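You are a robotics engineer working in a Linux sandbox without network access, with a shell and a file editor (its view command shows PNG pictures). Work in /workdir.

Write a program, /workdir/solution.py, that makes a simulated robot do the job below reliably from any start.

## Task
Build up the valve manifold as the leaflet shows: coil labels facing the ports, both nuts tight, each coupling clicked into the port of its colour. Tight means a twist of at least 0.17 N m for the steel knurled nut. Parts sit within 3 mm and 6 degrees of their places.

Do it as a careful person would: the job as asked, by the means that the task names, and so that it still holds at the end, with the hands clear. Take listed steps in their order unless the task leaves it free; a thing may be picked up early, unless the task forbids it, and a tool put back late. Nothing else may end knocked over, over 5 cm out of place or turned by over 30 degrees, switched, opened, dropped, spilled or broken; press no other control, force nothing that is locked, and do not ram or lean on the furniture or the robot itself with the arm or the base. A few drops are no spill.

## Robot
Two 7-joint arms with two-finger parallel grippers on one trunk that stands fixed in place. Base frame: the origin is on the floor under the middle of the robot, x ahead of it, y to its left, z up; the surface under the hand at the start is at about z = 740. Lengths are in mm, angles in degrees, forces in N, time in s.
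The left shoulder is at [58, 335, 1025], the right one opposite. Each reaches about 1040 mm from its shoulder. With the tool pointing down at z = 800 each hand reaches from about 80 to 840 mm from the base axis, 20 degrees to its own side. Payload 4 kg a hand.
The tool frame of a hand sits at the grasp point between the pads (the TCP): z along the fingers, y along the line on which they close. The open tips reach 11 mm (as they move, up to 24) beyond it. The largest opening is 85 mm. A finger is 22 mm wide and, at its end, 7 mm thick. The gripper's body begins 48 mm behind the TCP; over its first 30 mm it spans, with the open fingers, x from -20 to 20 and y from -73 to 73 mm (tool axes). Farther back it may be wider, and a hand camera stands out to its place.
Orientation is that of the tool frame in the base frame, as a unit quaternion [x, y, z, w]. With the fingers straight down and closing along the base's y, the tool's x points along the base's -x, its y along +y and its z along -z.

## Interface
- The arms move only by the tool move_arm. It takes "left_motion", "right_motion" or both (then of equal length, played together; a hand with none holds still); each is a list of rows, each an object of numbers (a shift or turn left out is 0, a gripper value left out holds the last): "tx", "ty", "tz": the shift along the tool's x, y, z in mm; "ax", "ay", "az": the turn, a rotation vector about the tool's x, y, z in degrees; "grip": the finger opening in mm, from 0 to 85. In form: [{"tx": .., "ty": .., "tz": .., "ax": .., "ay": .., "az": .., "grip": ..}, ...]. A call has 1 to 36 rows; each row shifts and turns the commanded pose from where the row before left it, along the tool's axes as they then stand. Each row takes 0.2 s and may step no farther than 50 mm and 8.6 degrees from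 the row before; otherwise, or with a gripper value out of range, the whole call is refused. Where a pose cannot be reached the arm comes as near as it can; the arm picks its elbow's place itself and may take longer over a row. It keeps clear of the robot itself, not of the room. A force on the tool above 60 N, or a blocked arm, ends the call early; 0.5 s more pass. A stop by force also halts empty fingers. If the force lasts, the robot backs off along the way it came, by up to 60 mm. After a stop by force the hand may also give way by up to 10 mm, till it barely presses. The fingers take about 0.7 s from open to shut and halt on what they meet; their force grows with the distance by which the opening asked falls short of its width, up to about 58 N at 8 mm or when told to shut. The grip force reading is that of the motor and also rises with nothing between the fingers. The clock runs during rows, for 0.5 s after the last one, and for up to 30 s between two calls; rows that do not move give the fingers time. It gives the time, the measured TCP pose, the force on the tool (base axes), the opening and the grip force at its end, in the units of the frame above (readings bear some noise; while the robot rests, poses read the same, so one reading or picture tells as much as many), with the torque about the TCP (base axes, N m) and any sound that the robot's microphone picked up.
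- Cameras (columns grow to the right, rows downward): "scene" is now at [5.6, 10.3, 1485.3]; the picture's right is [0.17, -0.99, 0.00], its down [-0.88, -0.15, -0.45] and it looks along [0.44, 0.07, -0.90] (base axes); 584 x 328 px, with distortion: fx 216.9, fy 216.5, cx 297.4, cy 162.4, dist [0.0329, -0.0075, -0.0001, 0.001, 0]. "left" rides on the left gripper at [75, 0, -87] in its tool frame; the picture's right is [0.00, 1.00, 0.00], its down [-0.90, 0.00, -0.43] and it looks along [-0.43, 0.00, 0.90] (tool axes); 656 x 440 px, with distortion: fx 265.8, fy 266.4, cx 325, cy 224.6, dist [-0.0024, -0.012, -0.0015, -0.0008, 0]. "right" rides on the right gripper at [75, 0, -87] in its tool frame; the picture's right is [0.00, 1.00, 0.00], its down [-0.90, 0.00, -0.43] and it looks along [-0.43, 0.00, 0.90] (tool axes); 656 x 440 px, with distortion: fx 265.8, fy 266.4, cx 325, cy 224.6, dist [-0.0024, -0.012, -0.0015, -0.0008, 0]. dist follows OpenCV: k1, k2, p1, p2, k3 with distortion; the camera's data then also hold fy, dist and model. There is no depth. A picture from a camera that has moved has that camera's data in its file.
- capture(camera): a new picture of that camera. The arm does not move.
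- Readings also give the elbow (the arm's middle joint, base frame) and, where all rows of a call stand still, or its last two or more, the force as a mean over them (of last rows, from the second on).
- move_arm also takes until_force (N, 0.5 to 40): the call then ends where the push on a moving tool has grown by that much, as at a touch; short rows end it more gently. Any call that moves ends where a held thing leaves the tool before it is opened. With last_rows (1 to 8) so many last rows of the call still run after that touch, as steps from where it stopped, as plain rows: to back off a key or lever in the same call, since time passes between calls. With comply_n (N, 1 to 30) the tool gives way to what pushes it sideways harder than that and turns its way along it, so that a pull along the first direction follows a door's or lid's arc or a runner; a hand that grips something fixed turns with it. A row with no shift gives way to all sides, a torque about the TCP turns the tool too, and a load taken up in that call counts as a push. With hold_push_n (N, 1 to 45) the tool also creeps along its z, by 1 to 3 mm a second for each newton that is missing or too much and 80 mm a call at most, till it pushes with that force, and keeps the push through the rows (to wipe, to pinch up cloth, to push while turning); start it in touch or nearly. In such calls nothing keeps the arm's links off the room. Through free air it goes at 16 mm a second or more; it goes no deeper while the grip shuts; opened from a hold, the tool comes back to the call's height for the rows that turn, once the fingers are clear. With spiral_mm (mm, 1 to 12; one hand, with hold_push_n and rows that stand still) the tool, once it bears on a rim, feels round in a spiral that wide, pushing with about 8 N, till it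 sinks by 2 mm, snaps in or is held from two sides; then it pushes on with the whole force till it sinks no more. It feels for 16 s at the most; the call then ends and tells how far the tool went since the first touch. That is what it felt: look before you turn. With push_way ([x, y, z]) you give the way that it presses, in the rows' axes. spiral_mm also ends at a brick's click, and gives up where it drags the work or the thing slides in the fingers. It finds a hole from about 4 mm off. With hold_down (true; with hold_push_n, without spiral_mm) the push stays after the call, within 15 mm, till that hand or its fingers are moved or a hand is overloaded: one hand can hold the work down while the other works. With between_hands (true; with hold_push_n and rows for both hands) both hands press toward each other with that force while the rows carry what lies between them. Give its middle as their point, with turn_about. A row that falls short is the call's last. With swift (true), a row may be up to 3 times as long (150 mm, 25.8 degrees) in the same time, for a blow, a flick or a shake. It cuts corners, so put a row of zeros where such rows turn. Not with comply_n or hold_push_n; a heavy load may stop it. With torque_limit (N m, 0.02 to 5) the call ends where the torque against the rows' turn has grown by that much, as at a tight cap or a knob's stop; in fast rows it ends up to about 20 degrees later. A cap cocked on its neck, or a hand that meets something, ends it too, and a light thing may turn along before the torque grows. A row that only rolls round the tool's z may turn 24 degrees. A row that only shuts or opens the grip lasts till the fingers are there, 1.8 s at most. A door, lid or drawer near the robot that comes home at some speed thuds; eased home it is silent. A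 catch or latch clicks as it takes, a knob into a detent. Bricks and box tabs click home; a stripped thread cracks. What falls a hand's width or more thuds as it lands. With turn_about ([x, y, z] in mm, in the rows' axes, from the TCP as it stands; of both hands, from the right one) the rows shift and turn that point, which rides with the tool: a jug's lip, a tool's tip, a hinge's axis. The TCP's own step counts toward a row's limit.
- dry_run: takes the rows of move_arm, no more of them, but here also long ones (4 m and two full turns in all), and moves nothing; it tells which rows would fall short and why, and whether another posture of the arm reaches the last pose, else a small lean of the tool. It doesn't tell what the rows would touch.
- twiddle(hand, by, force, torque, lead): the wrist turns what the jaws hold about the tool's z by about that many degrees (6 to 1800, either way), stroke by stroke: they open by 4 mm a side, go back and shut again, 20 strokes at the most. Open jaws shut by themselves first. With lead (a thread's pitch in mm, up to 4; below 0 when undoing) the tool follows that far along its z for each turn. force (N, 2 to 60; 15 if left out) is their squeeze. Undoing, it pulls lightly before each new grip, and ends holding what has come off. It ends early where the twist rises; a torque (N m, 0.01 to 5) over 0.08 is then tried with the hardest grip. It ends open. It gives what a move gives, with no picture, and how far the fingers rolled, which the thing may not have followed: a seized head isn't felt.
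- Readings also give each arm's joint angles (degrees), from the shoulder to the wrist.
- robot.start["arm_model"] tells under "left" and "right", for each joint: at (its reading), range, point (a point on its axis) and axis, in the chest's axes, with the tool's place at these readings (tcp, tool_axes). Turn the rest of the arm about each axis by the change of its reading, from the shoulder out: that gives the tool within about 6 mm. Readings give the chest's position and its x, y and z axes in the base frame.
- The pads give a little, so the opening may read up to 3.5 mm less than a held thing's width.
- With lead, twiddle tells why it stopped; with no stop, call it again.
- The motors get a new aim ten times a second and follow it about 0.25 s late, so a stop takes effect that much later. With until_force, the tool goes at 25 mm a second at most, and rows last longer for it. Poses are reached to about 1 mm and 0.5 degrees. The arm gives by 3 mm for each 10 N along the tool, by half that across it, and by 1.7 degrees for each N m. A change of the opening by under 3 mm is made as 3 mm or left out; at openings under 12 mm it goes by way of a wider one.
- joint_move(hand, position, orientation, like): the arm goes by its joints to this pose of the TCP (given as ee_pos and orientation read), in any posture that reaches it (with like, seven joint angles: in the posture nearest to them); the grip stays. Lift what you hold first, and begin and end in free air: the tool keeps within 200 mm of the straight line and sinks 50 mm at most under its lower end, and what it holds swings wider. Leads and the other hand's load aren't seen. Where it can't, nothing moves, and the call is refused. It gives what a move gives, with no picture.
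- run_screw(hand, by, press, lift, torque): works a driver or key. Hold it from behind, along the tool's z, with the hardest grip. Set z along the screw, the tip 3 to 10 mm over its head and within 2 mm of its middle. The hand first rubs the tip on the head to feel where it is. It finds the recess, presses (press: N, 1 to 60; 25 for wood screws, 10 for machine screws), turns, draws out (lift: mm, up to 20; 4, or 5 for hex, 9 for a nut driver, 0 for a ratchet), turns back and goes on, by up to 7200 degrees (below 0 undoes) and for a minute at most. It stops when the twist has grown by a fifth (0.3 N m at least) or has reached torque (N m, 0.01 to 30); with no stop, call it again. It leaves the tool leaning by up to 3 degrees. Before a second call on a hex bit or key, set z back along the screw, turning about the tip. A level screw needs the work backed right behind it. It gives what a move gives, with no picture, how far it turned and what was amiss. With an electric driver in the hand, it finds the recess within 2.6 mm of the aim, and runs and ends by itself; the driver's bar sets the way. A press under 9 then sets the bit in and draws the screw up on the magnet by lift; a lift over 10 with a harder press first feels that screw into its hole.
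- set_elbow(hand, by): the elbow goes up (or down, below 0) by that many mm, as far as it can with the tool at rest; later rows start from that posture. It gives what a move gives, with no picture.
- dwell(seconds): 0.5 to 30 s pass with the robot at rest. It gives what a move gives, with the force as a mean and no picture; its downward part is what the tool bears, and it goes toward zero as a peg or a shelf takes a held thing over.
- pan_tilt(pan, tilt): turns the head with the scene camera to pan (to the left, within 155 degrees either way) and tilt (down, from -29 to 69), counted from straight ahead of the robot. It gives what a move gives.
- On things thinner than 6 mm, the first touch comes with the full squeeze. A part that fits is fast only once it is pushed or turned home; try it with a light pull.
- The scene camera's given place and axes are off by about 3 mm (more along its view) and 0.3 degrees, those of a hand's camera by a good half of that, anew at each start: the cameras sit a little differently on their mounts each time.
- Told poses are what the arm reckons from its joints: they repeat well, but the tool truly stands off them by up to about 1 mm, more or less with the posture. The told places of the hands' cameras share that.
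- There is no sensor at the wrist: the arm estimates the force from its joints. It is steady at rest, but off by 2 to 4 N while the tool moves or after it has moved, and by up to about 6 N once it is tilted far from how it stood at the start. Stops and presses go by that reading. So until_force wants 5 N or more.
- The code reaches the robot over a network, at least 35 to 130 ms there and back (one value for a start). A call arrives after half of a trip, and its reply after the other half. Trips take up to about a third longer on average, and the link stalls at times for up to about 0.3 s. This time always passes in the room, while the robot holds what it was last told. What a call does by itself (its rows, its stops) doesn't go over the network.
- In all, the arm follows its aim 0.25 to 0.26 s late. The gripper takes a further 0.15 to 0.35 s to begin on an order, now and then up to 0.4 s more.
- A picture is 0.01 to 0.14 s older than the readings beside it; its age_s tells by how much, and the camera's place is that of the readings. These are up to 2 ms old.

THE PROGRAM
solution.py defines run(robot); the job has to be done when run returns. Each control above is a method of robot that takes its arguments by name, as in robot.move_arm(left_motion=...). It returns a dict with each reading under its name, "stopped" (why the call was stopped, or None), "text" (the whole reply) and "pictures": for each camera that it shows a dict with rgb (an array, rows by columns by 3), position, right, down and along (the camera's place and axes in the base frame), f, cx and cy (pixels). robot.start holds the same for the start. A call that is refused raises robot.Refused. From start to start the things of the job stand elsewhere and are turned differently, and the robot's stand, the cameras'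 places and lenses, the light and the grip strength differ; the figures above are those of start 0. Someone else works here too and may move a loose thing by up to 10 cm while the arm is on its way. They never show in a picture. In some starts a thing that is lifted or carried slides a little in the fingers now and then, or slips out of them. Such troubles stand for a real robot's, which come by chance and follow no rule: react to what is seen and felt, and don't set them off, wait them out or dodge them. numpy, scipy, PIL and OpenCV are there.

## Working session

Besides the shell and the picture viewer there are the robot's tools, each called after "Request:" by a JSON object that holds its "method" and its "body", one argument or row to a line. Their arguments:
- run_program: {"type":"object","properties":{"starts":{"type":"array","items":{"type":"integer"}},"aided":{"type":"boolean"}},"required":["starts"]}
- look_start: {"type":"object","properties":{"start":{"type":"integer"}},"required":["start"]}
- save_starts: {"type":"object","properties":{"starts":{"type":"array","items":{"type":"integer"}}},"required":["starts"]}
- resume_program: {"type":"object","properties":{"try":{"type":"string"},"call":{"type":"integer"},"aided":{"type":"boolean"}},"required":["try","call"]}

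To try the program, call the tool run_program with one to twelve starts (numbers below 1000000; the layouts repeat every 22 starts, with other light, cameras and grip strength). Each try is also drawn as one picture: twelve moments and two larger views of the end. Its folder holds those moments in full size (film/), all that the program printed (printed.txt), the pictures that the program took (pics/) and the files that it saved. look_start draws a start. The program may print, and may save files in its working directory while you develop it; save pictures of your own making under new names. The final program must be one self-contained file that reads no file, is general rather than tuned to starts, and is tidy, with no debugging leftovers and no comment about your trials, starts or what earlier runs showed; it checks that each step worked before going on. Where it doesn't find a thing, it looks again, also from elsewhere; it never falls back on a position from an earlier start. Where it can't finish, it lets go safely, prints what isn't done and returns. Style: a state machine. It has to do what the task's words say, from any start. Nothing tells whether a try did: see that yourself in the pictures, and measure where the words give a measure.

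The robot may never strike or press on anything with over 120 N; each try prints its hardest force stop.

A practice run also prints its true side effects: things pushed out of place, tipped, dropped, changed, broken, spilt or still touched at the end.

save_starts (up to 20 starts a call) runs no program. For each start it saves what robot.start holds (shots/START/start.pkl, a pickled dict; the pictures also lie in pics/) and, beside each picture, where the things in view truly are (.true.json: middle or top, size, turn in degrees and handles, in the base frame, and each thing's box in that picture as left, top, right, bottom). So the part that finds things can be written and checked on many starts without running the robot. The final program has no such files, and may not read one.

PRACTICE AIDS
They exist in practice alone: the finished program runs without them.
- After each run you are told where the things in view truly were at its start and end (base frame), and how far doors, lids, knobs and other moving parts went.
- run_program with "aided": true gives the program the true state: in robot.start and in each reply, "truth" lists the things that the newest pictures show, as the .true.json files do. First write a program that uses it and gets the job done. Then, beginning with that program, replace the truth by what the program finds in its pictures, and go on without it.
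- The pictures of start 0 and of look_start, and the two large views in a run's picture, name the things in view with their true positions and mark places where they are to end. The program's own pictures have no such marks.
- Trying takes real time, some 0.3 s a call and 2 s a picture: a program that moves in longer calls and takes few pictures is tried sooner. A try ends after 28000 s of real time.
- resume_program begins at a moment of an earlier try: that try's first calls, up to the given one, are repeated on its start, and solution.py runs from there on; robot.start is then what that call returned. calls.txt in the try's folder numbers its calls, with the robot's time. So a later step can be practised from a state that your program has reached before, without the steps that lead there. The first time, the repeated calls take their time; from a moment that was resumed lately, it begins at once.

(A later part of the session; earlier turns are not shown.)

View /workdir/view/517b.png

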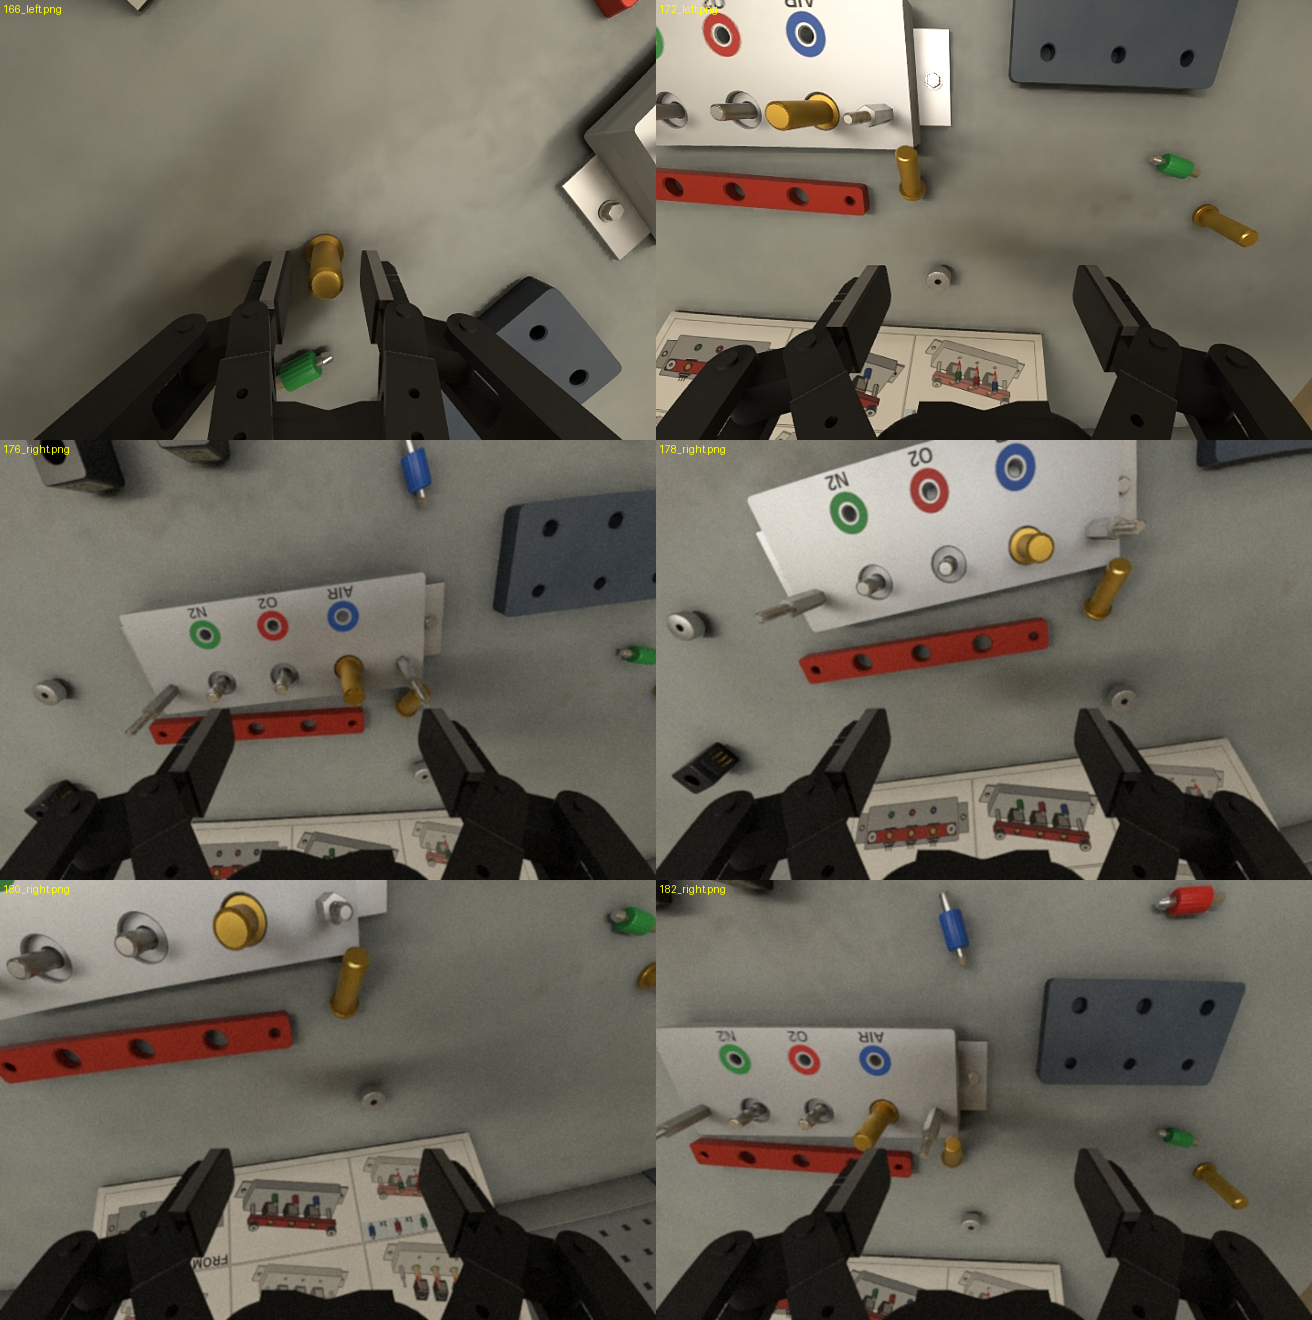

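```bash
cd /workdir; cat src/30_parts.py; cat dev/propped.txt
```

```text
# ---------------------------------------------------------------- the things on the bench
# A part's frame has its origin in the middle of its foot and z up, as the part is fitted.
# The manifold's frame has its origin on top of the block, in the middle seat, and x from the ports to the seats.

FOOT_HEIGHT, HOLDER_HEIGHT, BLOCK_HEIGHT = 4.0, 18.0, 30.0
STATIONS = (54.0, 0.0, -54.0)       # y of the seats and ports
PORT_X = -44.0
STUDS = (98.0, -98.0)
THREAD_PITCH = 1.0
PORT_COLOURS = ("green", "red", "blue")
ROUND = tuple(range(0, 360, 15))
UPRIGHT = 0 * Y


@dataclass(eq=False)
class Kind:
    name: str
    shape: Shape
    colour: str
    count: int
    spins: tuple                    # turns about z that leave it the same
    tumbles: tuple = (UPRIGHT,)     # rotation vectors of the ways it can rest, from the usual one to the most awkward
    widths: tuple = ()              # (axis, width) across which it can be gripped
    grip_heights: tuple = ()        # where it is gripped, the best place first
    grip_span: tuple = ()           # the heights between which the pads can bear on it
    grip_offsets: tuple = (0,)      # along x
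    skews: tuple = ()               # sideways leans of the hand with which it can still be fetched from afar
    finger_floor: float = 0.0       # the fingers stay above this height of the upright part
    lead_in: float = 0.0            # how far above its place it first meets the assembly
    drop_in: float = 5.5            # how far above its place it can be let go
    looseness: tuple = (0, 0, 0)    # how far it can turn about x, y and z while it stands there
    plainness: float = 1.0          # how well its outline shows; polished steel mirrors the bench
    marks: tuple = ()               # (colour, points) that tell which way round it is

    @cached_property
    def rests(self):
        """Its poses at rest on the plane z = 0, over the origin."""
        poses = [turn(tumble) @ shift(z=-self.shape.middle[2]) for tumble in self.tumbles]
        return [shift(z=-apply(pose, self.shape.skin)[:, 2].min()) @ pose for pose in poses]

    def rank(self, pose):
        """Which of the ways to rest a pose is."""
        return np.argmin([min(norm((rest @ turn(spin * Z) - pose)[2, :3]) for spin in self.spins) for rest in self.rests])

    def period(self, pose):
        """The least turn about the vertical that leaves it the same in this pose."""
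        return 360 // len(self.spins) if abs(pose[2, 2]) > 0.9 else 360


def block_shape():
    shape = Shape(2.5).post(3, (-BLOCK_HEIGHT, 0), at=(-22, 0), half=(43, 112), rims=(1,))
    for y in STATIONS:
        shape.circle(11.85, 0, (PORT_X, y)).circle(6.6, 0, (PORT_X, y)).circle(12.4, 0, (0, y))
    foot = np.array([(-53.5, -139.3, -26), (9.5, -139.3, -26), (9.5, 139.3, -26), (-53.5, 139.3, -26)])
    shape.polygon(foot, Z)
    return shape.prism(foot - FOOT_HEIGHT * Z, foot).block((-29, -15), (-135, 135), (-26, -20))         # with its bolts


def coil_shape():
    shape = Shape().post(4.4, (0, 36), half=(11.6, 13.6), bevel=0.3).circle(7.75, 36).circle(7.75, 0, facing=-1)
    shape.polygon(np.array([(-11.2, -18, 5.6), (11.2, -18, 5.6), (11.2, -18, 30.4), (-11.2, -18, 30.4)]), -Y)     # the label
    return shape.post(1, (8, 28), at=(0, 19), half=(9, 2)).block((-8, 8), (22, 31), (15, 21))


def bar_shape():
    shape = Shape(2.5).post(5, (0, 12), half=(105, 8), bevel=0.3)
    for x in STATIONS:
        shape.circle(8.6, 12, (x, 0))
    for x in STUDS:
        shape.circle(4.1, 12, (x, 0))
    return shape


def leaflet_shape():
    """The leaflet on its stand, from the middle of its lower edge; it leans back along x."""
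    shape = Shape(6.0).prism(*[[(0, y, 0), (148, y, 264), (195, y, 0)] for y in (-210, 210)])
    slope = unit(np.array([148, 0, 262]))
    for inset in (0, 8):            # the sheet's edge and the printed frame
        shape.polygon([2 * Z + (150 + up * (150 - inset)) * slope + side * (210 - inset) * Y
                       for up, side in ((-1, -1), (-1, 1), (1, 1), (1, -1))], Z - 2 * X)
    return shape


def plunger_shape():
    return Shape(1.5).post(4, (0, 2.5), rims=()).post(4.9, (2.5, 36), bevel=0.4, rims=(-1,)).circle(4.1, 36)


def tube_shape():
    return Shape().post(10.9, (0, 5), bevel=0.3).post(7.3, (5, 50), bevel=0.6, rims=(1,))


def nut_shape():
    return Shape().post(7, (0, 5.5), rims=(-1,)).post(11.7, (5.5, 17), bevel=0.3).circle(3, 17).circle(3, 0, facing=-1)


def coupling_shape():
    shape = Shape(1.5).post(4, (0.5, 12), bevel=0.4, rims=(-1,)).post(8, (12, 33.3), bevel=0.3)
    return shape.post(2.8, (33.3, 38.7), rims=()).post(3.4, (38.7, 41.7), rims=(-1,)).post(2.8, (41.7, 44.8), rims=(1,))


BLOCK = block_shape()
STUD = Shape(2.5).post(5.4, (0, 34.5)).post(3, (34.5, 58), bevel=0.3, rims=(1,))
LEAFLET = leaflet_shape()
HOLDER_POCKETS = grid((-48, 0, 48), (-22, 22), (5,))

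HOLDER = Kind("parts holder", Shape(3.0).post(6, (0, HOLDER_HEIGHT), half=(66, 34), bevel=0.3), "slate", 1, (0, 180))
PLUNGER = Kind("plunger", plunger_shape(), "steel", 3, ROUND, tumbles=(UPRIGHT, 90 * Y),
               widths=((Y, 10), (Z, 36)), grip_heights=(20,), grip_span=(3, 35), finger_floor=16, lead_in=14,
               looseness=(12, 12, 0), plainness=0.6, marks=(("black", grid([0], (-1.5, 0, 1.5), [1])),))
TUBE = Kind("core tube", tube_shape(), "brass", 3, ROUND, tumbles=(UPRIGHT, 94.6 * Y, 180 * Y),
            widths=((Y, 14.7),), grip_heights=(31, 35), grip_span=(6, 49), finger_floor=23, lead_in=27)
COIL = Kind("coil", coil_shape(), "black", 3, (0,), tumbles=(UPRIGHT, -49 * X, 90 * X, 90 * Y, -90 * Y, -131 * X, 180 * Y),
            widths=((X, 32), (Z, 36)), grip_heights=(18, 26, 32), grip_span=(0, 36), finger_floor=22, lead_in=45,
            looseness=(0, 0, 40), skews=(8, 15, 22), marks=(("brass", grid((-6, 0, 6), (25, 28), [18])),))
BAR = Kind("clamp bar", bar_shape(), "red", 1, (0, 180),
           widths=((Y, 26),), grip_heights=(6, 10, 14), grip_span=(0, 12), finger_floor=2, lead_in=22,
           grip_offsets=(0, -20, 20, -40, 40), skews=(6, 9, 12))
NUT = Kind("nut", nut_shape(), "steel", 2, ROUND, tumbles=(UPRIGHT, 49.5 * Y, 90 * Y, 180 * Y),
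           widths=((Y, 23.2),), grip_heights=(10, 13, 15, 7, 4), grip_span=(5.5, 17), finger_floor=2.5, lead_in=4,
           drop_in=0.8)
COUPLINGS = [Kind(f"{colour} coupling", coupling_shape(), colour, 1, ROUND, tumbles=(90 * Y,),
                  widths=((Y, 16), (Z, 45)), grip_heights=(20, 24), grip_span=(12, 33), finger_floor=13, lead_in=3.5,
                  drop_in=2.8, looseness=(12, 12, 0)) for colour in PORT_COLOURS]
KINDS = (HOLDER, BAR, COIL, TUBE, *COUPLINGS, NUT, PLUNGER)         # the plainest to see first


class Thing(Body):
    def __init__(self, kind, pose):
        super().__init__(kind.shape, pose)
        self.kind = kind
        self.match = 0.0            # how well it agreed with the pictures
        self.fitted = False
        self.sure = kind is BAR or (kind is not NUT and pose[2, 2] > 0.9)
        self.evidence = float(self.sure)        # for its lying this way round rather than end for end

    def end_for_end(self):
        axis = self.pose[:3, 1] if self.kind is COIL or abs(self.pose[2, 2]) > 0.9 else Z
        return Thing(self.kind, shift(*self.middle) @ turn(180 * axis) @ shift(*-self.middle) @ self.pose)

    def play(self, sideways, upward, spin):
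        """Its freedom while it rests on something."""
        return Play([self], shift(*self.middle), (sideways, sideways, upward, 0, 0, spin * (self.kind.period(self.pose) > 20)))


    def propped(self, thing, views):
        """The thing, or else the same one propped up on something, if the views clearly show that."""
        others, best = self.obstacles(), thing
        for tilt in (*ring(10, 6), *-ring(22, 7)):
            rival = Thing(thing.kind, shift(*thing.middle) @ turn(tilt) @ shift(*-thing.middle) @ thing.pose)
            rival.pose = shift(z=thing.lowest - rival.lowest) @ rival.pose
            adjust([Play([rival], shift(*rival.middle), (4, 4, 3, 4, 4, 8))], list(product(views, [rival])), others, (6, 4, 3, 2))
            rival.match = support(rival, views, others)[0] + marking(rival, views, others)
            if rival.match > max(GOOD_MATCH, thing.match + 0.08, best.match) and rival.lowest > self.height - 2:
                best = rival
        return best
```

```bash
cd /workdir && cat src/45_bench.py
```

```text
# ---------------------------------------------------------------- what is on the bench

CELL = 3.0                          # of the grids on which things are sought
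PROBE_HEIGHT = 6.0                  # each part is solid at this height, however it lies
WORK_AREA = (290, -680), (900, 400)
POOR_MATCH, FAIR_MATCH, GOOD_MATCH = 0.3, 0.42, 0.52        # shares of a thing's contour that lie on edges


def calibrate(camera, views, opening):
    """Sets the camera's place on its hand from where it sees the pads."""
    pads, views = Body(pad_shape(opening), np.eye(4)), [copy(view) for view in views]
    for view in views:
        view.tool, view.hand = np.eye(4), []
    shifts = grid(*[np.arange(-9, 9.1, 1.5)] * 3)
    camera.pose = shift(*-shifts[support(pads, views, (), shifts, slack=1).argmax()]) @ camera.pose
    adjust([Play([camera], camera.pose, (3, 3, 3, 0, 0, 0.05))], list(product(views, [pads])), (), (3, 2, 2))
    return support(pads, views, ())[0]


def patches(cells, mask):
    """The cells of each connected patch of the mask."""
    count, labels = cv2.connectedComponents(np.uint8(mask))
    cells, labels = cells[mask], labels[mask]
    return [cells[labels == label] for label in range(1, count)]


def footprint(body):
    """A filter that averages over the cells well inside a body that rests at the origin."""
    span = np.arange(-(body.shape.reach // CELL), body.shape.reach // CELL + 1) * CELL
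    inside = body.distance(grid(span, span, [PROBE_HEIGHT + 0.5])) < -0.9
    return inside.reshape(len(span), -1) / inside.sum()


def marking(thing, views, others):
    """The credit for a thing's marks, where the views show them."""
    return sum(0.2 * colour_shares(apply(thing.pose, points), views, others)[colour].mean() for colour, points in thing.kind.marks)


class Bench:
    """What is known of the bench, the manifold and the parts."""

    def __init__(self):
        self.height, self.wall = 740.0, 490.0
        self.manifold, self.ports = [], {}
        self.leaflet = []
        self.area = WORK_AREA
        self.things = []
        self.clutter = []           # what looked like a part, but may be something else

    def obstacles(self, but=None):
        return [body for body in self.manifold + self.leaflet + self.things + self.clutter if body is not but]

    def loose(self):
        return [thing for thing in self.things if not thing.fitted and thing.kind is not HOLDER]

    def missing(self):
        return [kind for kind in KINDS for _ in range(kind.count - sum(thing.kind is kind for thing in self.things))]

    def has_room_for(self, thing):
        """Whether a thing can be there. It may lean on the manifold's foot, and a plunger may stand in the holder."""
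        if any(body.distance(thing.middle[None]) < (13 if body.shape is LEAFLET else 2) for body in self.manifold + self.leaflet):
            return False
        in_pocket = thing.kind is PLUNGER and abs(thing.lowest - self.height - HOLDER_POCKETS[0, 2]) < 1
        rises = {BLOCK: 8, HOLDER.shape: 13 * in_pocket}
        return not any(Body(thing.shape, shift(z=rises.get(body.shape, 0)) @ thing.pose).overlaps(body) for body in self.obstacles())

    def colour_maps(self, views, area, height, shelves=()):
        """A grid at that height over the bench and the shelves, and for each colour the share of views that show it there."""
        xs, ys = (np.arange(low, high, CELL) for low, high in zip(*area))
        cells = grid(xs, ys, [self.height + height])
        for shelf, top in product(shelves, self.height + np.array([FOOT_HEIGHT, HOLDER_HEIGHT, BLOCK_HEIGHT])):
            cells[shelf.distance(cells * (1, 1, 0) + (top - 1) * Z) < 0, 2] = top + height
        shares = colour_shares(cells, views, self.obstacles())
        return cells.reshape(len(xs), -1, 3), {colour: share.reshape(len(xs), -1) for colour, share in shares.items()}

    def find_manifold(self, views):
        """Looks for the three coloured rings in a row."""
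        cells, shares = self.colour_maps(views, WORK_AREA, BLOCK_HEIGHT)
        spots = [[(patch.mean(0), colour) for patch in patches(cells, cv2.blur(shares[colour], (7, 7)) > 0.3)]
                 for colour in PORT_COLOURS]
        found = []
        for trio in product(*spots):
            for row in permutations(trio):
                (left, middle, right), colours = zip(*row)
                if abs(norm(left - right) - 2 * STATIONS[0]) < 12 and norm(left + right - 2 * middle) < 16:
                    block = Body(BLOCK, shift(*middle) @ turn((heading(left - right) - 90) * Z) @ shift(-PORT_X))
                    near = best_views(views, middle, (), 8)
                    adjust([Play([block], block.pose, (4, 4, 4, 0, 0, 3))], list(product(near, [block])), (), (5, 3, 2))
                    found.append((support(block, near, ())[0], block, colours))
        score, block, colours = max(found, key=lambda entry: entry[0], default=(0, None, None))
        if score > 0.55:
            self.manifold = [block] + [Body(STUD, block.pose @ shift(y=y)) for y in STUDS]
            self.ports = dict(zip(colours, STATIONS))
            self.height, self.wall = block.pose[2, 3] - BLOCK_HEIGHT, block.pose[1, 3] + 700
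            self.area = block.pose[:2, 3] + (-380, -520), block.pose[:2, 3] + (260, 540)

    def find_leaflet(self, views):
        """It stands behind the manifold."""
        middle = self.manifold[0].pose @ shift(215, 0, -BLOCK_HEIGHT)
        near = sorted(views, key=lambda view: norm((view.eye - middle[:3, 3]) * (1, 0.5, 1)))[:10]
        shifts, found = grid(np.arange(-100, 101, 3), np.arange(-160, 161, 5), [0]), []
        for spin in np.arange(-21, 21.1, 1.5):
            leaflet = Body(LEAFLET, middle @ turn(spin * Z))
            scores = support(leaflet, near, (), shifts, slack=3)
            found.append((scores.max(), Body(LEAFLET, shift(*shifts[scores.argmax()]) @ leaflet.pose)))
        score, leaflet = max(found, key=lambda entry: entry[0])
        self.leaflet = [leaflet] * bool(score > FAIR_MATCH)

    def guesses(self, kind, rest, views, cells, share):
        """Likely poses of things that rest in this way, the best first: the colour is right and the outline meets edges."""
        period, spots = kind.period(rest), []
        tiles = cells[..., 0] // 36 * 1000 + cells[..., 1] // 36
        for spin in np.linspace(0, period, max(1, period // (3 if kind.shape.reach > 60 else 15)), endpoint=False):
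            stance = turn(spin * Z) @ rest
            covered = cv2.filter2D(share, -1, footprint(Thing(kind, stance))) > (0.7 if kind.colour == "steel" else 0.45)
            spots += [(stance, cells[covered & (tiles == tile)] - PROBE_HEIGHT * Z) for tile in np.unique(tiles[covered])]
        if kind is PLUNGER and rest is kind.rests[0]:
            spots += [(rest, pocket[None]) for holder in self.things if holder.kind is HOLDER
                      for pocket in apply(holder.pose, HOLDER_POCKETS)]
        near = lru_cache(None)(lambda *place: best_views(views, np.array(place), (), 4))
        found = []
        for stance, places in spots:
            middle = np.round(places.mean(0) / 12) * 12
            scores = support(Thing(kind, shift(*middle) @ stance), near(*middle), (), places - middle, slack=2.5)
            found.append((scores.max(), Thing(kind, shift(*places[scores.argmax()]) @ stance)))
        return [thing for score, thing in sorted(found, key=lambda entry: -entry[0]) if score > 0.3]

    def settle(self, thing, views):
        """Fits the place and heading of a thing at rest to the views, and notes how well it matches them.

        The arms' reckonings differ a little, so it is fitted for each camera by itself, that of the first view last."""
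        others, matches = self.obstacles(but=thing), []
        for camera in reversed(dict.fromkeys(view.camera for view in views)):
            own = [view for view in views if view.camera is camera]
            adjust([thing.play(3, 0, 8)], list(product(own, [thing])), others, (4, 3, 2))
            matches += [support(thing, own, others)[0]] * len(own)
        thing.match = np.mean(matches or 0) + marking(thing, views, others)

    def candidates(self, kind, views, cells, share, tidy):
        """Things of a kind that the views seem to show, the best match first."""
        wanted, found, good = self.missing().count(kind), [], 0
        for rest in kind.rests:
            good *= tidy
            guesses = self.guesses(kind, rest, views, cells, share) if good < wanted else []
            for _ in range(wanted + 3):
                if not guesses or good >= wanted:
                    break
                rivals = [thing for thing in guesses if norm(thing.middle - guesses[0].middle) < 20][:8]
                for thing in rivals:
                    self.settle(thing, best_views(views, thing.middle, ()))
                best = max(rivals, key=lambda thing: thing.match)
                if self.has_room_for(best):
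                    found.append(best)
                    good += best.match > GOOD_MATCH
                guesses = [thing for thing in guesses[1:] if not thing.overlaps(best)]
        return sorted(found, key=lambda thing: -thing.match)

    def seek(self, views, area, least_match, tidy):
        """Adds the missing things that the views show, and returns those that are worth a closer look.

        On a tidy bench nothing lies on the block or the holder, and the usual way to rest is trusted if it matches."""
        shelves = [] if tidy else self.manifold[:1] + [thing for thing in self.things if thing.kind is HOLDER]
        cells, shares = self.colour_maps(views, area, PROBE_HEIGHT, shelves)
        doubts = []
        for kind in dict.fromkeys(self.missing()):
            if kind.colour == "steel":          # it shows by its edges alone
                views = [view.without(self.obstacles()) for view in views]
                cells, shares = self.colour_maps(views, area, PROBE_HEIGHT, shelves)
            for thing in self.candidates(kind, views, cells, shares[kind.colour], tidy):
                if kind is COIL and not tidy:
                    thing.sure, thing.evidence = False, 0.0
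                if kind in self.missing() and self.has_room_for(thing):
                    (self.things if thing.match > least_match else doubts).append(thing)
        return sorted((thing for thing in doubts if thing.match > POOR_MATCH), key=lambda thing: -thing.match)

    def review(self, views, area, least_match):
        """Fits the loose things in the area afresh, and strikes off and returns those that are no longer there."""
        gone, shifts = [], grid(np.arange(-4, 4.1), np.arange(-4, 4.1), [0])
        for thing in self.things:
            if thing.fitted or norm(np.clip(thing.middle[:2], *area) - thing.middle[:2]) > thing.shape.reach:
                continue
            others = self.obstacles(but=thing)
            near = [view for view in best_views(views, thing.middle, (), 4) if view.shows(thing, others)]
            if near:
                before = support(thing, near, others)[0], thing.pose
                scores = support(thing, near, others, shifts, slack=1) - 0.02 * norm(shifts, axis=1)
                thing.pose = shift(*shifts[scores.argmax()]) @ thing.pose
                self.settle(thing, near)
                if thing.match < before[0] - 0.05:
                    thing.match, thing.pose = before
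                if thing.match < least_match * thing.kind.plainness:
                    gone.append(thing)
        self.things = [thing for thing in self.things if thing not in gone]
        return gone

    def pinpoint(self, thing, views):
        """Fits a thing to close views of one camera, and notes how well it matches the last of them."""
        others = self.obstacles(but=thing)
        adjust([thing.play(1.5, 0.5, 3)], list(product(views, [thing])), others, (3, 2, 2))
        thing.match = support(thing, views[-1:], others)[0]

    def orient(self, thing, views):
        """Weighs which way round the views show a thing, and turns it to the likelier way."""
        others, rivals, merits = self.obstacles(but=thing), (thing, thing.end_for_end()), []
        for rival in rivals:
            adjust([rival.play(3, 0.5, 8)], list(product(views, [rival])), others, (4, 3, 2))
            rival.match = support(rival, views, others)[0]
            merits.append(0.0)
            for view in views:
                fit = copy(rival)
                if abs(fit.pose[2, 2]) < 0.9:
                    adjust([fit.play(1.5, 0.5, 3)], [(view, fit)], others, (2, 2))
                if fit.kind is COIL:
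                    merits[-1] += 0.2 * lettering(fit, view, others)
                else:
                    merits[-1] += sharpness(fit, [view], others) + marking(fit, [view], others)
        evidence = thing.evidence + merits[0] - merits[1]
        best = rivals[int(evidence < 0)]
        thing.pose, thing.match, thing.evidence = best.pose, best.match, abs(evidence)

    def on_axis(self, thing, place, views, rises=(0,)):
        """The fitted thing as the views show it, sought at these heights over its place, however it may lean or be turned."""
        others, kind = self.obstacles(but=thing), thing.kind
        misfits = grid([0], [0], rises, *[range(-most, most + 1, 4) for most in kind.looseness])
        scores = [support(Thing(kind, place @ twist(misfit)), views, others, slack=1)[0] for misfit in misfits]
        part = Thing(kind, place @ twist(misfits[np.argmax(scores - 0.004 * norm(misfits, axis=1))]))
        spread = 0.5, 0.5, 2, *np.where(kind.looseness, 3, 0.7)
        adjust([Play([part], part.pose, spread)], list(product(views, [part])), others, (4, 3, 2))
        part.match = support(part, views, others)[0]
        return part

    def as_seen(self, pose, view):
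        """A pose on the manifold, corrected by where this view shows the manifold."""
        bodies = [copy(body) for body in self.manifold]
        adjust([Play(bodies, shift(*pose[:3, 3]), (1.5, 1.5, 1, 0.1, 0.1, 0.2))], list(product([view], bodies)),
               bodies + self.things, (4, 3, 2))
        change = bodies[0].pose @ inverse(self.manifold[0].pose)
        return shift(*apply(change, pose[:3, 3])) @ turn(heading(change[:3, 0]) * Z) @ shift(*-pose[:3, 3]) @ pose
```

```bash
cd /workdir && cat src/60_plan.py; cat dev/core.py | sed -n 1,200p | grep -n "class Clean" -A40
```

```text
# ---------------------------------------------------------------- choosing grasps

HOVER = 60.0                        # how far above a grasp the hand arrives and leaves


@dataclass(eq=False)
class Grasp:
    hold: np.ndarray                # the tool's pose in the part's frame
    width: float
    cost: float = 0.0
    skewed: bool = False            # the pads meet the part at a slant, so it may tip in them
    play: float = 8.0               # the least by which the fingers open wider than the part

    @cached_property
    def tips(self):
        return self.hold @ shift(z=tip_reach(self.width))


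@dataclass(eq=False)
class Reach:
    """A way for an arm to have a part in its grasp at some place."""
    cost: float
    arm: Arm
    grasp: Grasp
    tool: np.ndarray
    joints: np.ndarray
    opening: float


@dataclass(eq=False)
class Transfer:
    cost: float
    thing: Thing
    pick: Reach
    put: Reach
    home: bool                      # to its place on the manifold, or else to a free spot on the bench


def cheapest(options):
    return min(filter(None, options), key=lambda option: option.cost, default=None)


def is_handy(grasp, pose):
    """Whether a part in this pose is gripped level, by a hand that leans no more than the pose allows."""
    axes = (pose @ grasp.hold)[2]
    if grasp.skewed:
        return pose[2, 2] > 0.9
    return abs(axes[1]) < 0.1 and -axes[2] > np.cos(np.radians(62 if abs(pose[2, 2]) > 0.9 else 50))


def suits(grasp, kind, pose):
    return any(is_handy(grasp, pose @ turn(spin * Z)) for spin in kind.spins)


def grasp_from_above(tip_height, width, play=8.0):
    return Grasp(shift(z=tip_height + tip_reach(width)) @ DOWN, width, play=play)


SQUARING_GRASPS = {PLUNGER: grasp_from_above(22, 10), COIL: grasp_from_above(30, 36, play=16)}
NUT_GRASP = grasp_from_above(6, 23.2)
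BARB_GRASP = grasp_from_above(35.5, 7.7)


def level_grasp(kind, closing, approach, width, point, shy):
    """The grasp at a point of a part, as deep as the surfaces that it will rest on allow; None if the pads barely bear on it.

    A shy grasp keeps the camera off them as well, even where that is on the lower side."""
    tips = shift(*point)
    tips[:3, :3] = np.c_[np.cross(closing, approach), closing, approach]
    camera = [CAMERA_CORNER - tip_reach(width) * Z]
    floors = [(np.eye(4), (PAD_CORNERS, kind.finger_floor)), *product(kind.rests, [(PAD_CORNERS, 1)] + [(camera, 10)] * shy)]
    depths = [(apply(rest @ tips, corners)[:, 2].min() - floor) / -(rest @ tips)[2, 2]
              for rest, (corners, floor) in floors if is_handy(Grasp(tips, width), rest)]
    tips = tips @ shift(z=min(depths + [10]))
    x, _, z = apply(inverse(tips), between(*grid([point[0]], [0], kind.grip_span), 0.5)).T
    bearing = 0.5 * (np.minimum(PAD_HALF_WIDTH - np.abs(x), -z) > (3 if closing[2] else 1.5)).sum()
    if not depths or bearing < 3:
        return None
    return Grasp(tips @ shift(z=-tip_reach(width)), width, max(0, 6 - bearing) + shy)


@lru_cache(maxsize=None)
def grasps(kind):
    """All ways to hold a part."""
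    found = []
    choices = (False, True), enumerate(kind.widths), kind.grip_offsets, (1, -1), ROUND
    for shy, (rank, (axis, width)), offset, side, pitch in product(*choices):
        approach = apply(turn(pitch * axis), X if axis[2] else -Z)
        grasp = cheapest(level_grasp(kind, side * axis, approach, width, (offset, 0, height), shy)
                         for height in ([width / 2] if axis[2] else kind.grip_heights))
        twins = np.array([turn(spin * Z) @ grasp.hold for spin in kind.spins if grasp])
        if grasp and not any(np.abs(twins - other.hold).max((1, 2)).min() < 0.01 for other in found):
            grasp.cost += 2 * rank + (offset / 25) ** 2
            found.append(grasp)
            if rank == pitch == 0:
                found += [skewed_grasp(kind, grasp, sign * skew) for skew in kind.skews for sign in (-1, 1)]
    return found


def skewed_grasp(kind, grasp, skew):
    """A grasp from above, with the hand leaning along the line on which the fingers close.

    On a flat part the lower finger skims the bench, or the upper one would find no hold."""
    slant, top = np.sin(np.radians(abs(skew))), 2 * kind.shape.extent[2]
    height = max(top / 2 - 2, slant * ((grasp.width + grasp.play) / 2 + 7) - 1)
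    width = grasp.width * np.sqrt(1 - slant ** 2) + 2 * slant * (top - height)
    hold = shift(z=height - grasp.hold[2, 3]) @ grasp.hold @ turn(skew * X) @ shift(z=-tip_reach(width))
    return Grasp(hold, width, grasp.cost + 2 + abs(skew) / 8, True)


def girth(shape, tips, half_width, inset):
    """How wide a shape is between the pads, within so far of their middle line and at least so far in from their tips."""
    points = grid(np.linspace(-half_width, half_width, 7), np.arange(0, 30, 0.2), np.linspace(-24, -inset, 15))
    return 2 * points[shape.distance(apply(tips, points)) < 0.4, 1].max(initial=0)


def pinches(thing):
    """Grasps off the middle, with the fingers barely open, by which a thing can be fetched out of a tight spot."""
    kind, up = thing.kind, thing.pose[2, :3]
    for grasp in grasps(kind):
        stances = [turn(spin * Z) @ grasp.tips for spin in kind.spins if is_handy(grasp, thing.pose @ turn(spin * Z))]
        if stances and not grasp.skewed:
            stance = min(stances, key=lambda tips: tips[:3, 2] @ up)
            for side, rise in product(np.linspace(-1, 1, 11), (0, 4.5, 9)):
                tips = shift(*side * kind.shape.reach * np.cross(stance[:3, 1], up) + rise * up) @ stance
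                inner, width = girth(kind.shape, tips, 6, 4), girth(kind.shape, tips, PAD_HALF_WIDTH + 1, 0)
                if inner > max(5, width - 0.9):
                    yield Grasp(tips @ shift(z=-tip_reach(width)), width, grasp.cost + 4 + 4 * side ** 2 + rise / 8, play=4)


class Planner:
    """Finds how to bring a part to its place: at once, by way of a free spot, or after clearing a neighbour away."""

    DETOUR = 4.0                    # the cost of putting a part down on the way
    AMPLE = 16.0                    # room for the hand beyond which more is no better

    def __init__(self, arms, bench):
        self.arms, self.bench = arms, bench
        self.failures = []          # picks with which something went wrong; others are tried first

    def room(self, tool, opening, obstacles):
        """How far the hand stays from each obstacle, and its housing from the bench."""
        hand = Body(gripper_shape(round(opening)), tool)
        housing = apply(tool, hand.shape.skin[hand.shape.skin[:, 2] < -60])[:, 2].min() - self.bench.height - 8
        return np.array([min(housing, self.AMPLE)] + [hand.clearance([body], self.AMPLE) for body in obstacles])

    def reach(self, arm, grasp, kind, pose, obstacles, like=None):
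        """The arm's best way to this grasp of a part at the pose, or None; like is a posture to keep near."""
        options, best, floor = [], None, Body(kind.shape, pose).lowest
        for spun in (pose @ turn(spin * Z) for spin in kind.spins):
            if not is_handy(grasp, spun) or apply(spun @ grasp.tips, PAD_CORNERS)[:, 2].min() < floor:
                continue
            tool = spun @ grasp.hold
            strain, joints = arm.kinematics.posture(tool)
            if strain < MOST_STRAIN:
                strain = max(strain, arm.kinematics.posture(shift(z=HOVER) @ tool)[0])
            if strain < MOST_STRAIN:
                change = norm(joints - (arm.joints if like is None else like))
                cost = strain + change / 500 + (angle(tool[:3, 2], -Z) / 27) ** 2 + grasp.cost
                cost += sum(other.arm is arm and norm(other.grasp.hold - grasp.hold) < 1 for other in self.failures)
                options.append((cost, tool, joints))
        for cost, tool, joints in sorted(options, key=lambda option: option[0]):
            if best and cost > best.cost - 0.1:
                break
            room = self.room(tool, grasp.width + grasp.play, obstacles)
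            if room.min() > (grasp.play - 2) / 4 and arm.kinematics.raised(joints, tool, HOVER) is not None:
                opening = grasp.width + grasp.play + (0 if grasp.skewed else max(0, room.min() - 4))
                crowding = 8 * ((1 - room / self.AMPLE) ** 3).sum()
                best = cheapest([best, Reach(cost + crowding, arm, grasp, tool, joints, opening)])
        return best

    def reaches(self, choice, kind, pose, obstacles):
        """The arms' ways to each grasp of the choice, the best first."""
        found = (self.reach(arm, grasp, kind, pose, obstacles) for arm, grasp in product(self.arms, choice))
        return sorted(filter(None, found), key=lambda reach: reach.cost)

    def picks(self, thing, obstacles=None):
        setting = thing.kind, thing.pose, obstacles or self.bench.obstacles(but=thing)
        return self.reaches(grasps(thing.kind), *setting) or self.reaches(pinches(thing), *setting)

    def transfer(self, thing, pick, pose, home):
        put = self.reach(pick.arm, pick.grasp, thing.kind, pose, self.bench.obstacles(but=thing), pick.joints)
        return put and Transfer(pick.cost + put.cost + self.DETOUR * (not home), thing, pick, put, home)

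    def free_spots(self, obstacles, count=5):
        """Places on the bench with room round them, near both arms and off the way in to the ports."""
        spots = grid(np.arange(max(360, self.bench.area[0][0] + 100), 640, 15), np.arange(-450, 260, 15), [self.bench.height])
        room = np.min([body.distance(spots + 3 * Z) - 60 * (body.shape is BLOCK) for body in obstacles], 0)
        far = np.max([norm((spots - arm.kinematics.shoulder)[:, :2], axis=1) for arm in self.arms], 0)
        merit = np.minimum(room, 90) - np.clip(0.3 * (far - 560), 0, 45)
        for _ in range(count):
            spot = spots[merit.argmax()]
            merit[norm(spots - spot, axis=1) < 70] = -np.inf
            yield spot

    def stopovers(self, thing, picks, rest):
        """Ways to put a thing down on a free spot, each with the pose in which it will rest."""
        kind, obstacles = thing.kind, self.bench.obstacles(but=thing)
        picks = [pick for pick in picks if suits(pick.grasp, kind, rest)][:3]
        for spot, spin in product(self.free_spots(obstacles), range(0, kind.period(rest), 30)):
            pose = shift(*spot) @ turn(spin * Z) @ rest
            if picks and Thing(kind, pose).clearance(obstacles, 20) >= 20:
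                leg = cheapest(self.transfer(thing, pick, pose, False) for pick in picks)
                if leg:
                    yield leg, pose

    def relay(self, thing, picks, puts):
        """The best first leg of a way by a free spot, from where the thing can be fitted or else be turned further upright."""
        kind, obstacles, best = thing.kind, self.bench.obstacles(but=thing), None
        for rank, rest in enumerate(kind.rests):
            sequels = [(put.cost, put.arm, put.grasp, put.joints) for put in puts if suits(put.grasp, kind, rest)][:3]
            sequels += [(30 * rank, arm, grasp, None) for arm, grasp in product(self.arms, grasps(kind))
                        if any(suits(grasp, kind, better) for better in kind.rests[:rank]) and suits(grasp, kind, rest)]
            for (leg, pose), (cost, arm, grasp, like) in product(self.stopovers(thing, picks, rest), sequels):
                cost += leg.cost + rank * self.DETOUR
                if not best or cost < best.cost:
                    pick = self.reach(arm, grasp, kind, pose, obstacles, like)
                    best = cheapest([best, pick and replace(leg, cost=cost + pick.cost)])
        return best

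    def set_aside(self, thing, picks=None):
        """A way to put a thing on a free spot, resting as it did."""
        rest = thing.kind.rests[thing.kind.rank(thing.pose)]
        return cheapest(leg for leg, _ in self.stopovers(thing, picks or self.picks(thing), rest))

    def hemmed_in(self, part, loose, taken):
        """The loose things that will be hard to get at once this part is on the manifold."""
        fixed = [body for body in self.bench.obstacles() if body not in loose]
        for thing in loose:
            if thing is not taken and thing.clearance([part], 90) < 90:
                now, then = (min((pick.cost for pick in self.picks(thing, bodies)), default=np.inf)
                             for bodies in (fixed, fixed + [part]))
                if then > max(now + 1.5, self.DETOUR):
                    yield thing

    def way_home(self, things, place):
        """The best first move toward the place, of any of these like things."""
        kind, picks = things[0].kind, {thing: self.picks(thing) for thing in things}
        true_grasps = [grasp for grasp in grasps(kind) if not grasp.skewed]
        puts = self.reaches(true_grasps, kind, place, [body for body in self.bench.obstacles() if body not in things])
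        best = cheapest(self.transfer(thing, pick, place, True) for thing in things for pick in picks[thing]
                        if any((put.arm, put.grasp) == (pick.arm, pick.grasp) for put in puts))
        if puts and (not best or best.cost > puts[0].cost + self.DETOUR + 1):
            best = cheapest([best] + [self.relay(thing, picks[thing], puts) for thing in things])
        return best

    def next_transfer(self, kind, place):
        """What to move next so that a part of this kind gets to the place, or None. What has fallen on the block goes first."""
        loose, part = self.bench.loose(), Thing(kind, place)
        strays = [thing for thing in loose if thing.lowest > self.bench.height + BLOCK_HEIGHT - 3]
        things = [thing for thing in strays or loose if thing.kind is kind]
        best = self.way_home(things, place) if things else cheapest(map(self.set_aside, strays))
        if best:
            first = self.hemmed_in(part, loose, best.thing) if best.home else ()
        else:
            nearness = {thing: thing.clearance([other for other in things + strays + [part] if other is not thing], 70)
                        for thing in loose if things or strays}
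            first = sorted((thing for thing in nearness if nearness[thing] < 70), key=nearness.get)
        return next(filter(None, map(self.set_aside, first)), best)


133:class Clean:
134-    """a clean (unlogged) try, rebuilt from its pictures (needs shots/START): view(n,opening,load), .B bench"""
135-    def __init__(s,run):
136-        s.run='runs/'+run; st=pickle.load(open(f"shots/{run.split('start')[1]}/start.pkl",'rb')); s.start=st
137-        s.pics={int(os.path.basename(p).split('_')[0]):p for p in glob.glob(s.run+'/pics/*.png') if '/000_' not in p}
138-        s.told={}; s.cams={h:Body(None,MOUNT) for h in('left','right')}
139-        for h in s.cams:
140-            P=shift(*st[h+'_ee_pos']); P[:3,:3]=Rotation.from_quat(st[h+'_orientation']).as_matrix(); s.told[h]=inverse(P)@s.cam(st['pictures'][h])
141-        cache=f'dev/clean_{run}.pkl'; s.B=B=Bench()
142-        if not os.path.exists(cache):
143-            V=[s.view(n) for n in sorted(s.pics)[:24]]
144-            for c in s.cams.values(): calibrate(c,[v for v in V if v.camera is c][:6],85.2)
145-            B.find_manifold(V[:18]); B.find_leaflet(V); pickle.dump(({h:c.pose for h,c in s.cams.items()},B.manifold[0].pose,B.leaflet[0].pose,B.ports),open(cache,'wb'))
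146-        cams,M,L,B.ports=pickle.load(open(cache,'rb'))
147-        for h in cams: s.cams[h].pose=cams[h]
148-        B.manifold=[Body(BLOCK,M)]+[Body(STUD,M@shift(y=y)) for y in STUDS]; B.leaflet=[Body(LEAFLET,L)]; B.height=M[2,3]-30; B.wall=M[1,3]+700; B.area=M[:2,3]+(-380,-520),M[:2,3]+(260,540)
149-    def cam(s,p):
150-        C=shift(*p['position']); C[:3,:3]=Rotation.from_matrix(np.array([p['right'],p['down'],p['along']]).T).as_matrix(); return C
151-    def view(s,n,opening=85.2,load=None):
152-        p=u.load(s.pics[n]); h=s.pics[n][:-4].split('_')[-1]; v=View(p,s.cams[h],s.cam(p)@inverse(s.told[h]),opening,load); v.n=n; return v
153-    def stack(s,nuts=()):
154-        M=s.B.manifold[0].pose
155-        T=[Thing(k,M@shift(0,y,z)@turn(-90*Z)) for k,z in((PLUNGER,-14),(TUBE,-5),(COIL,0)) for y in STATIONS]+[Thing(BAR,M@shift(z=36)@turn(90*Z))]+[Thing(NUT,M@shift(0,y,48)) for y in nuts]
156-        for t in T: t.fitted=True
157-        s.B.things+=T
```

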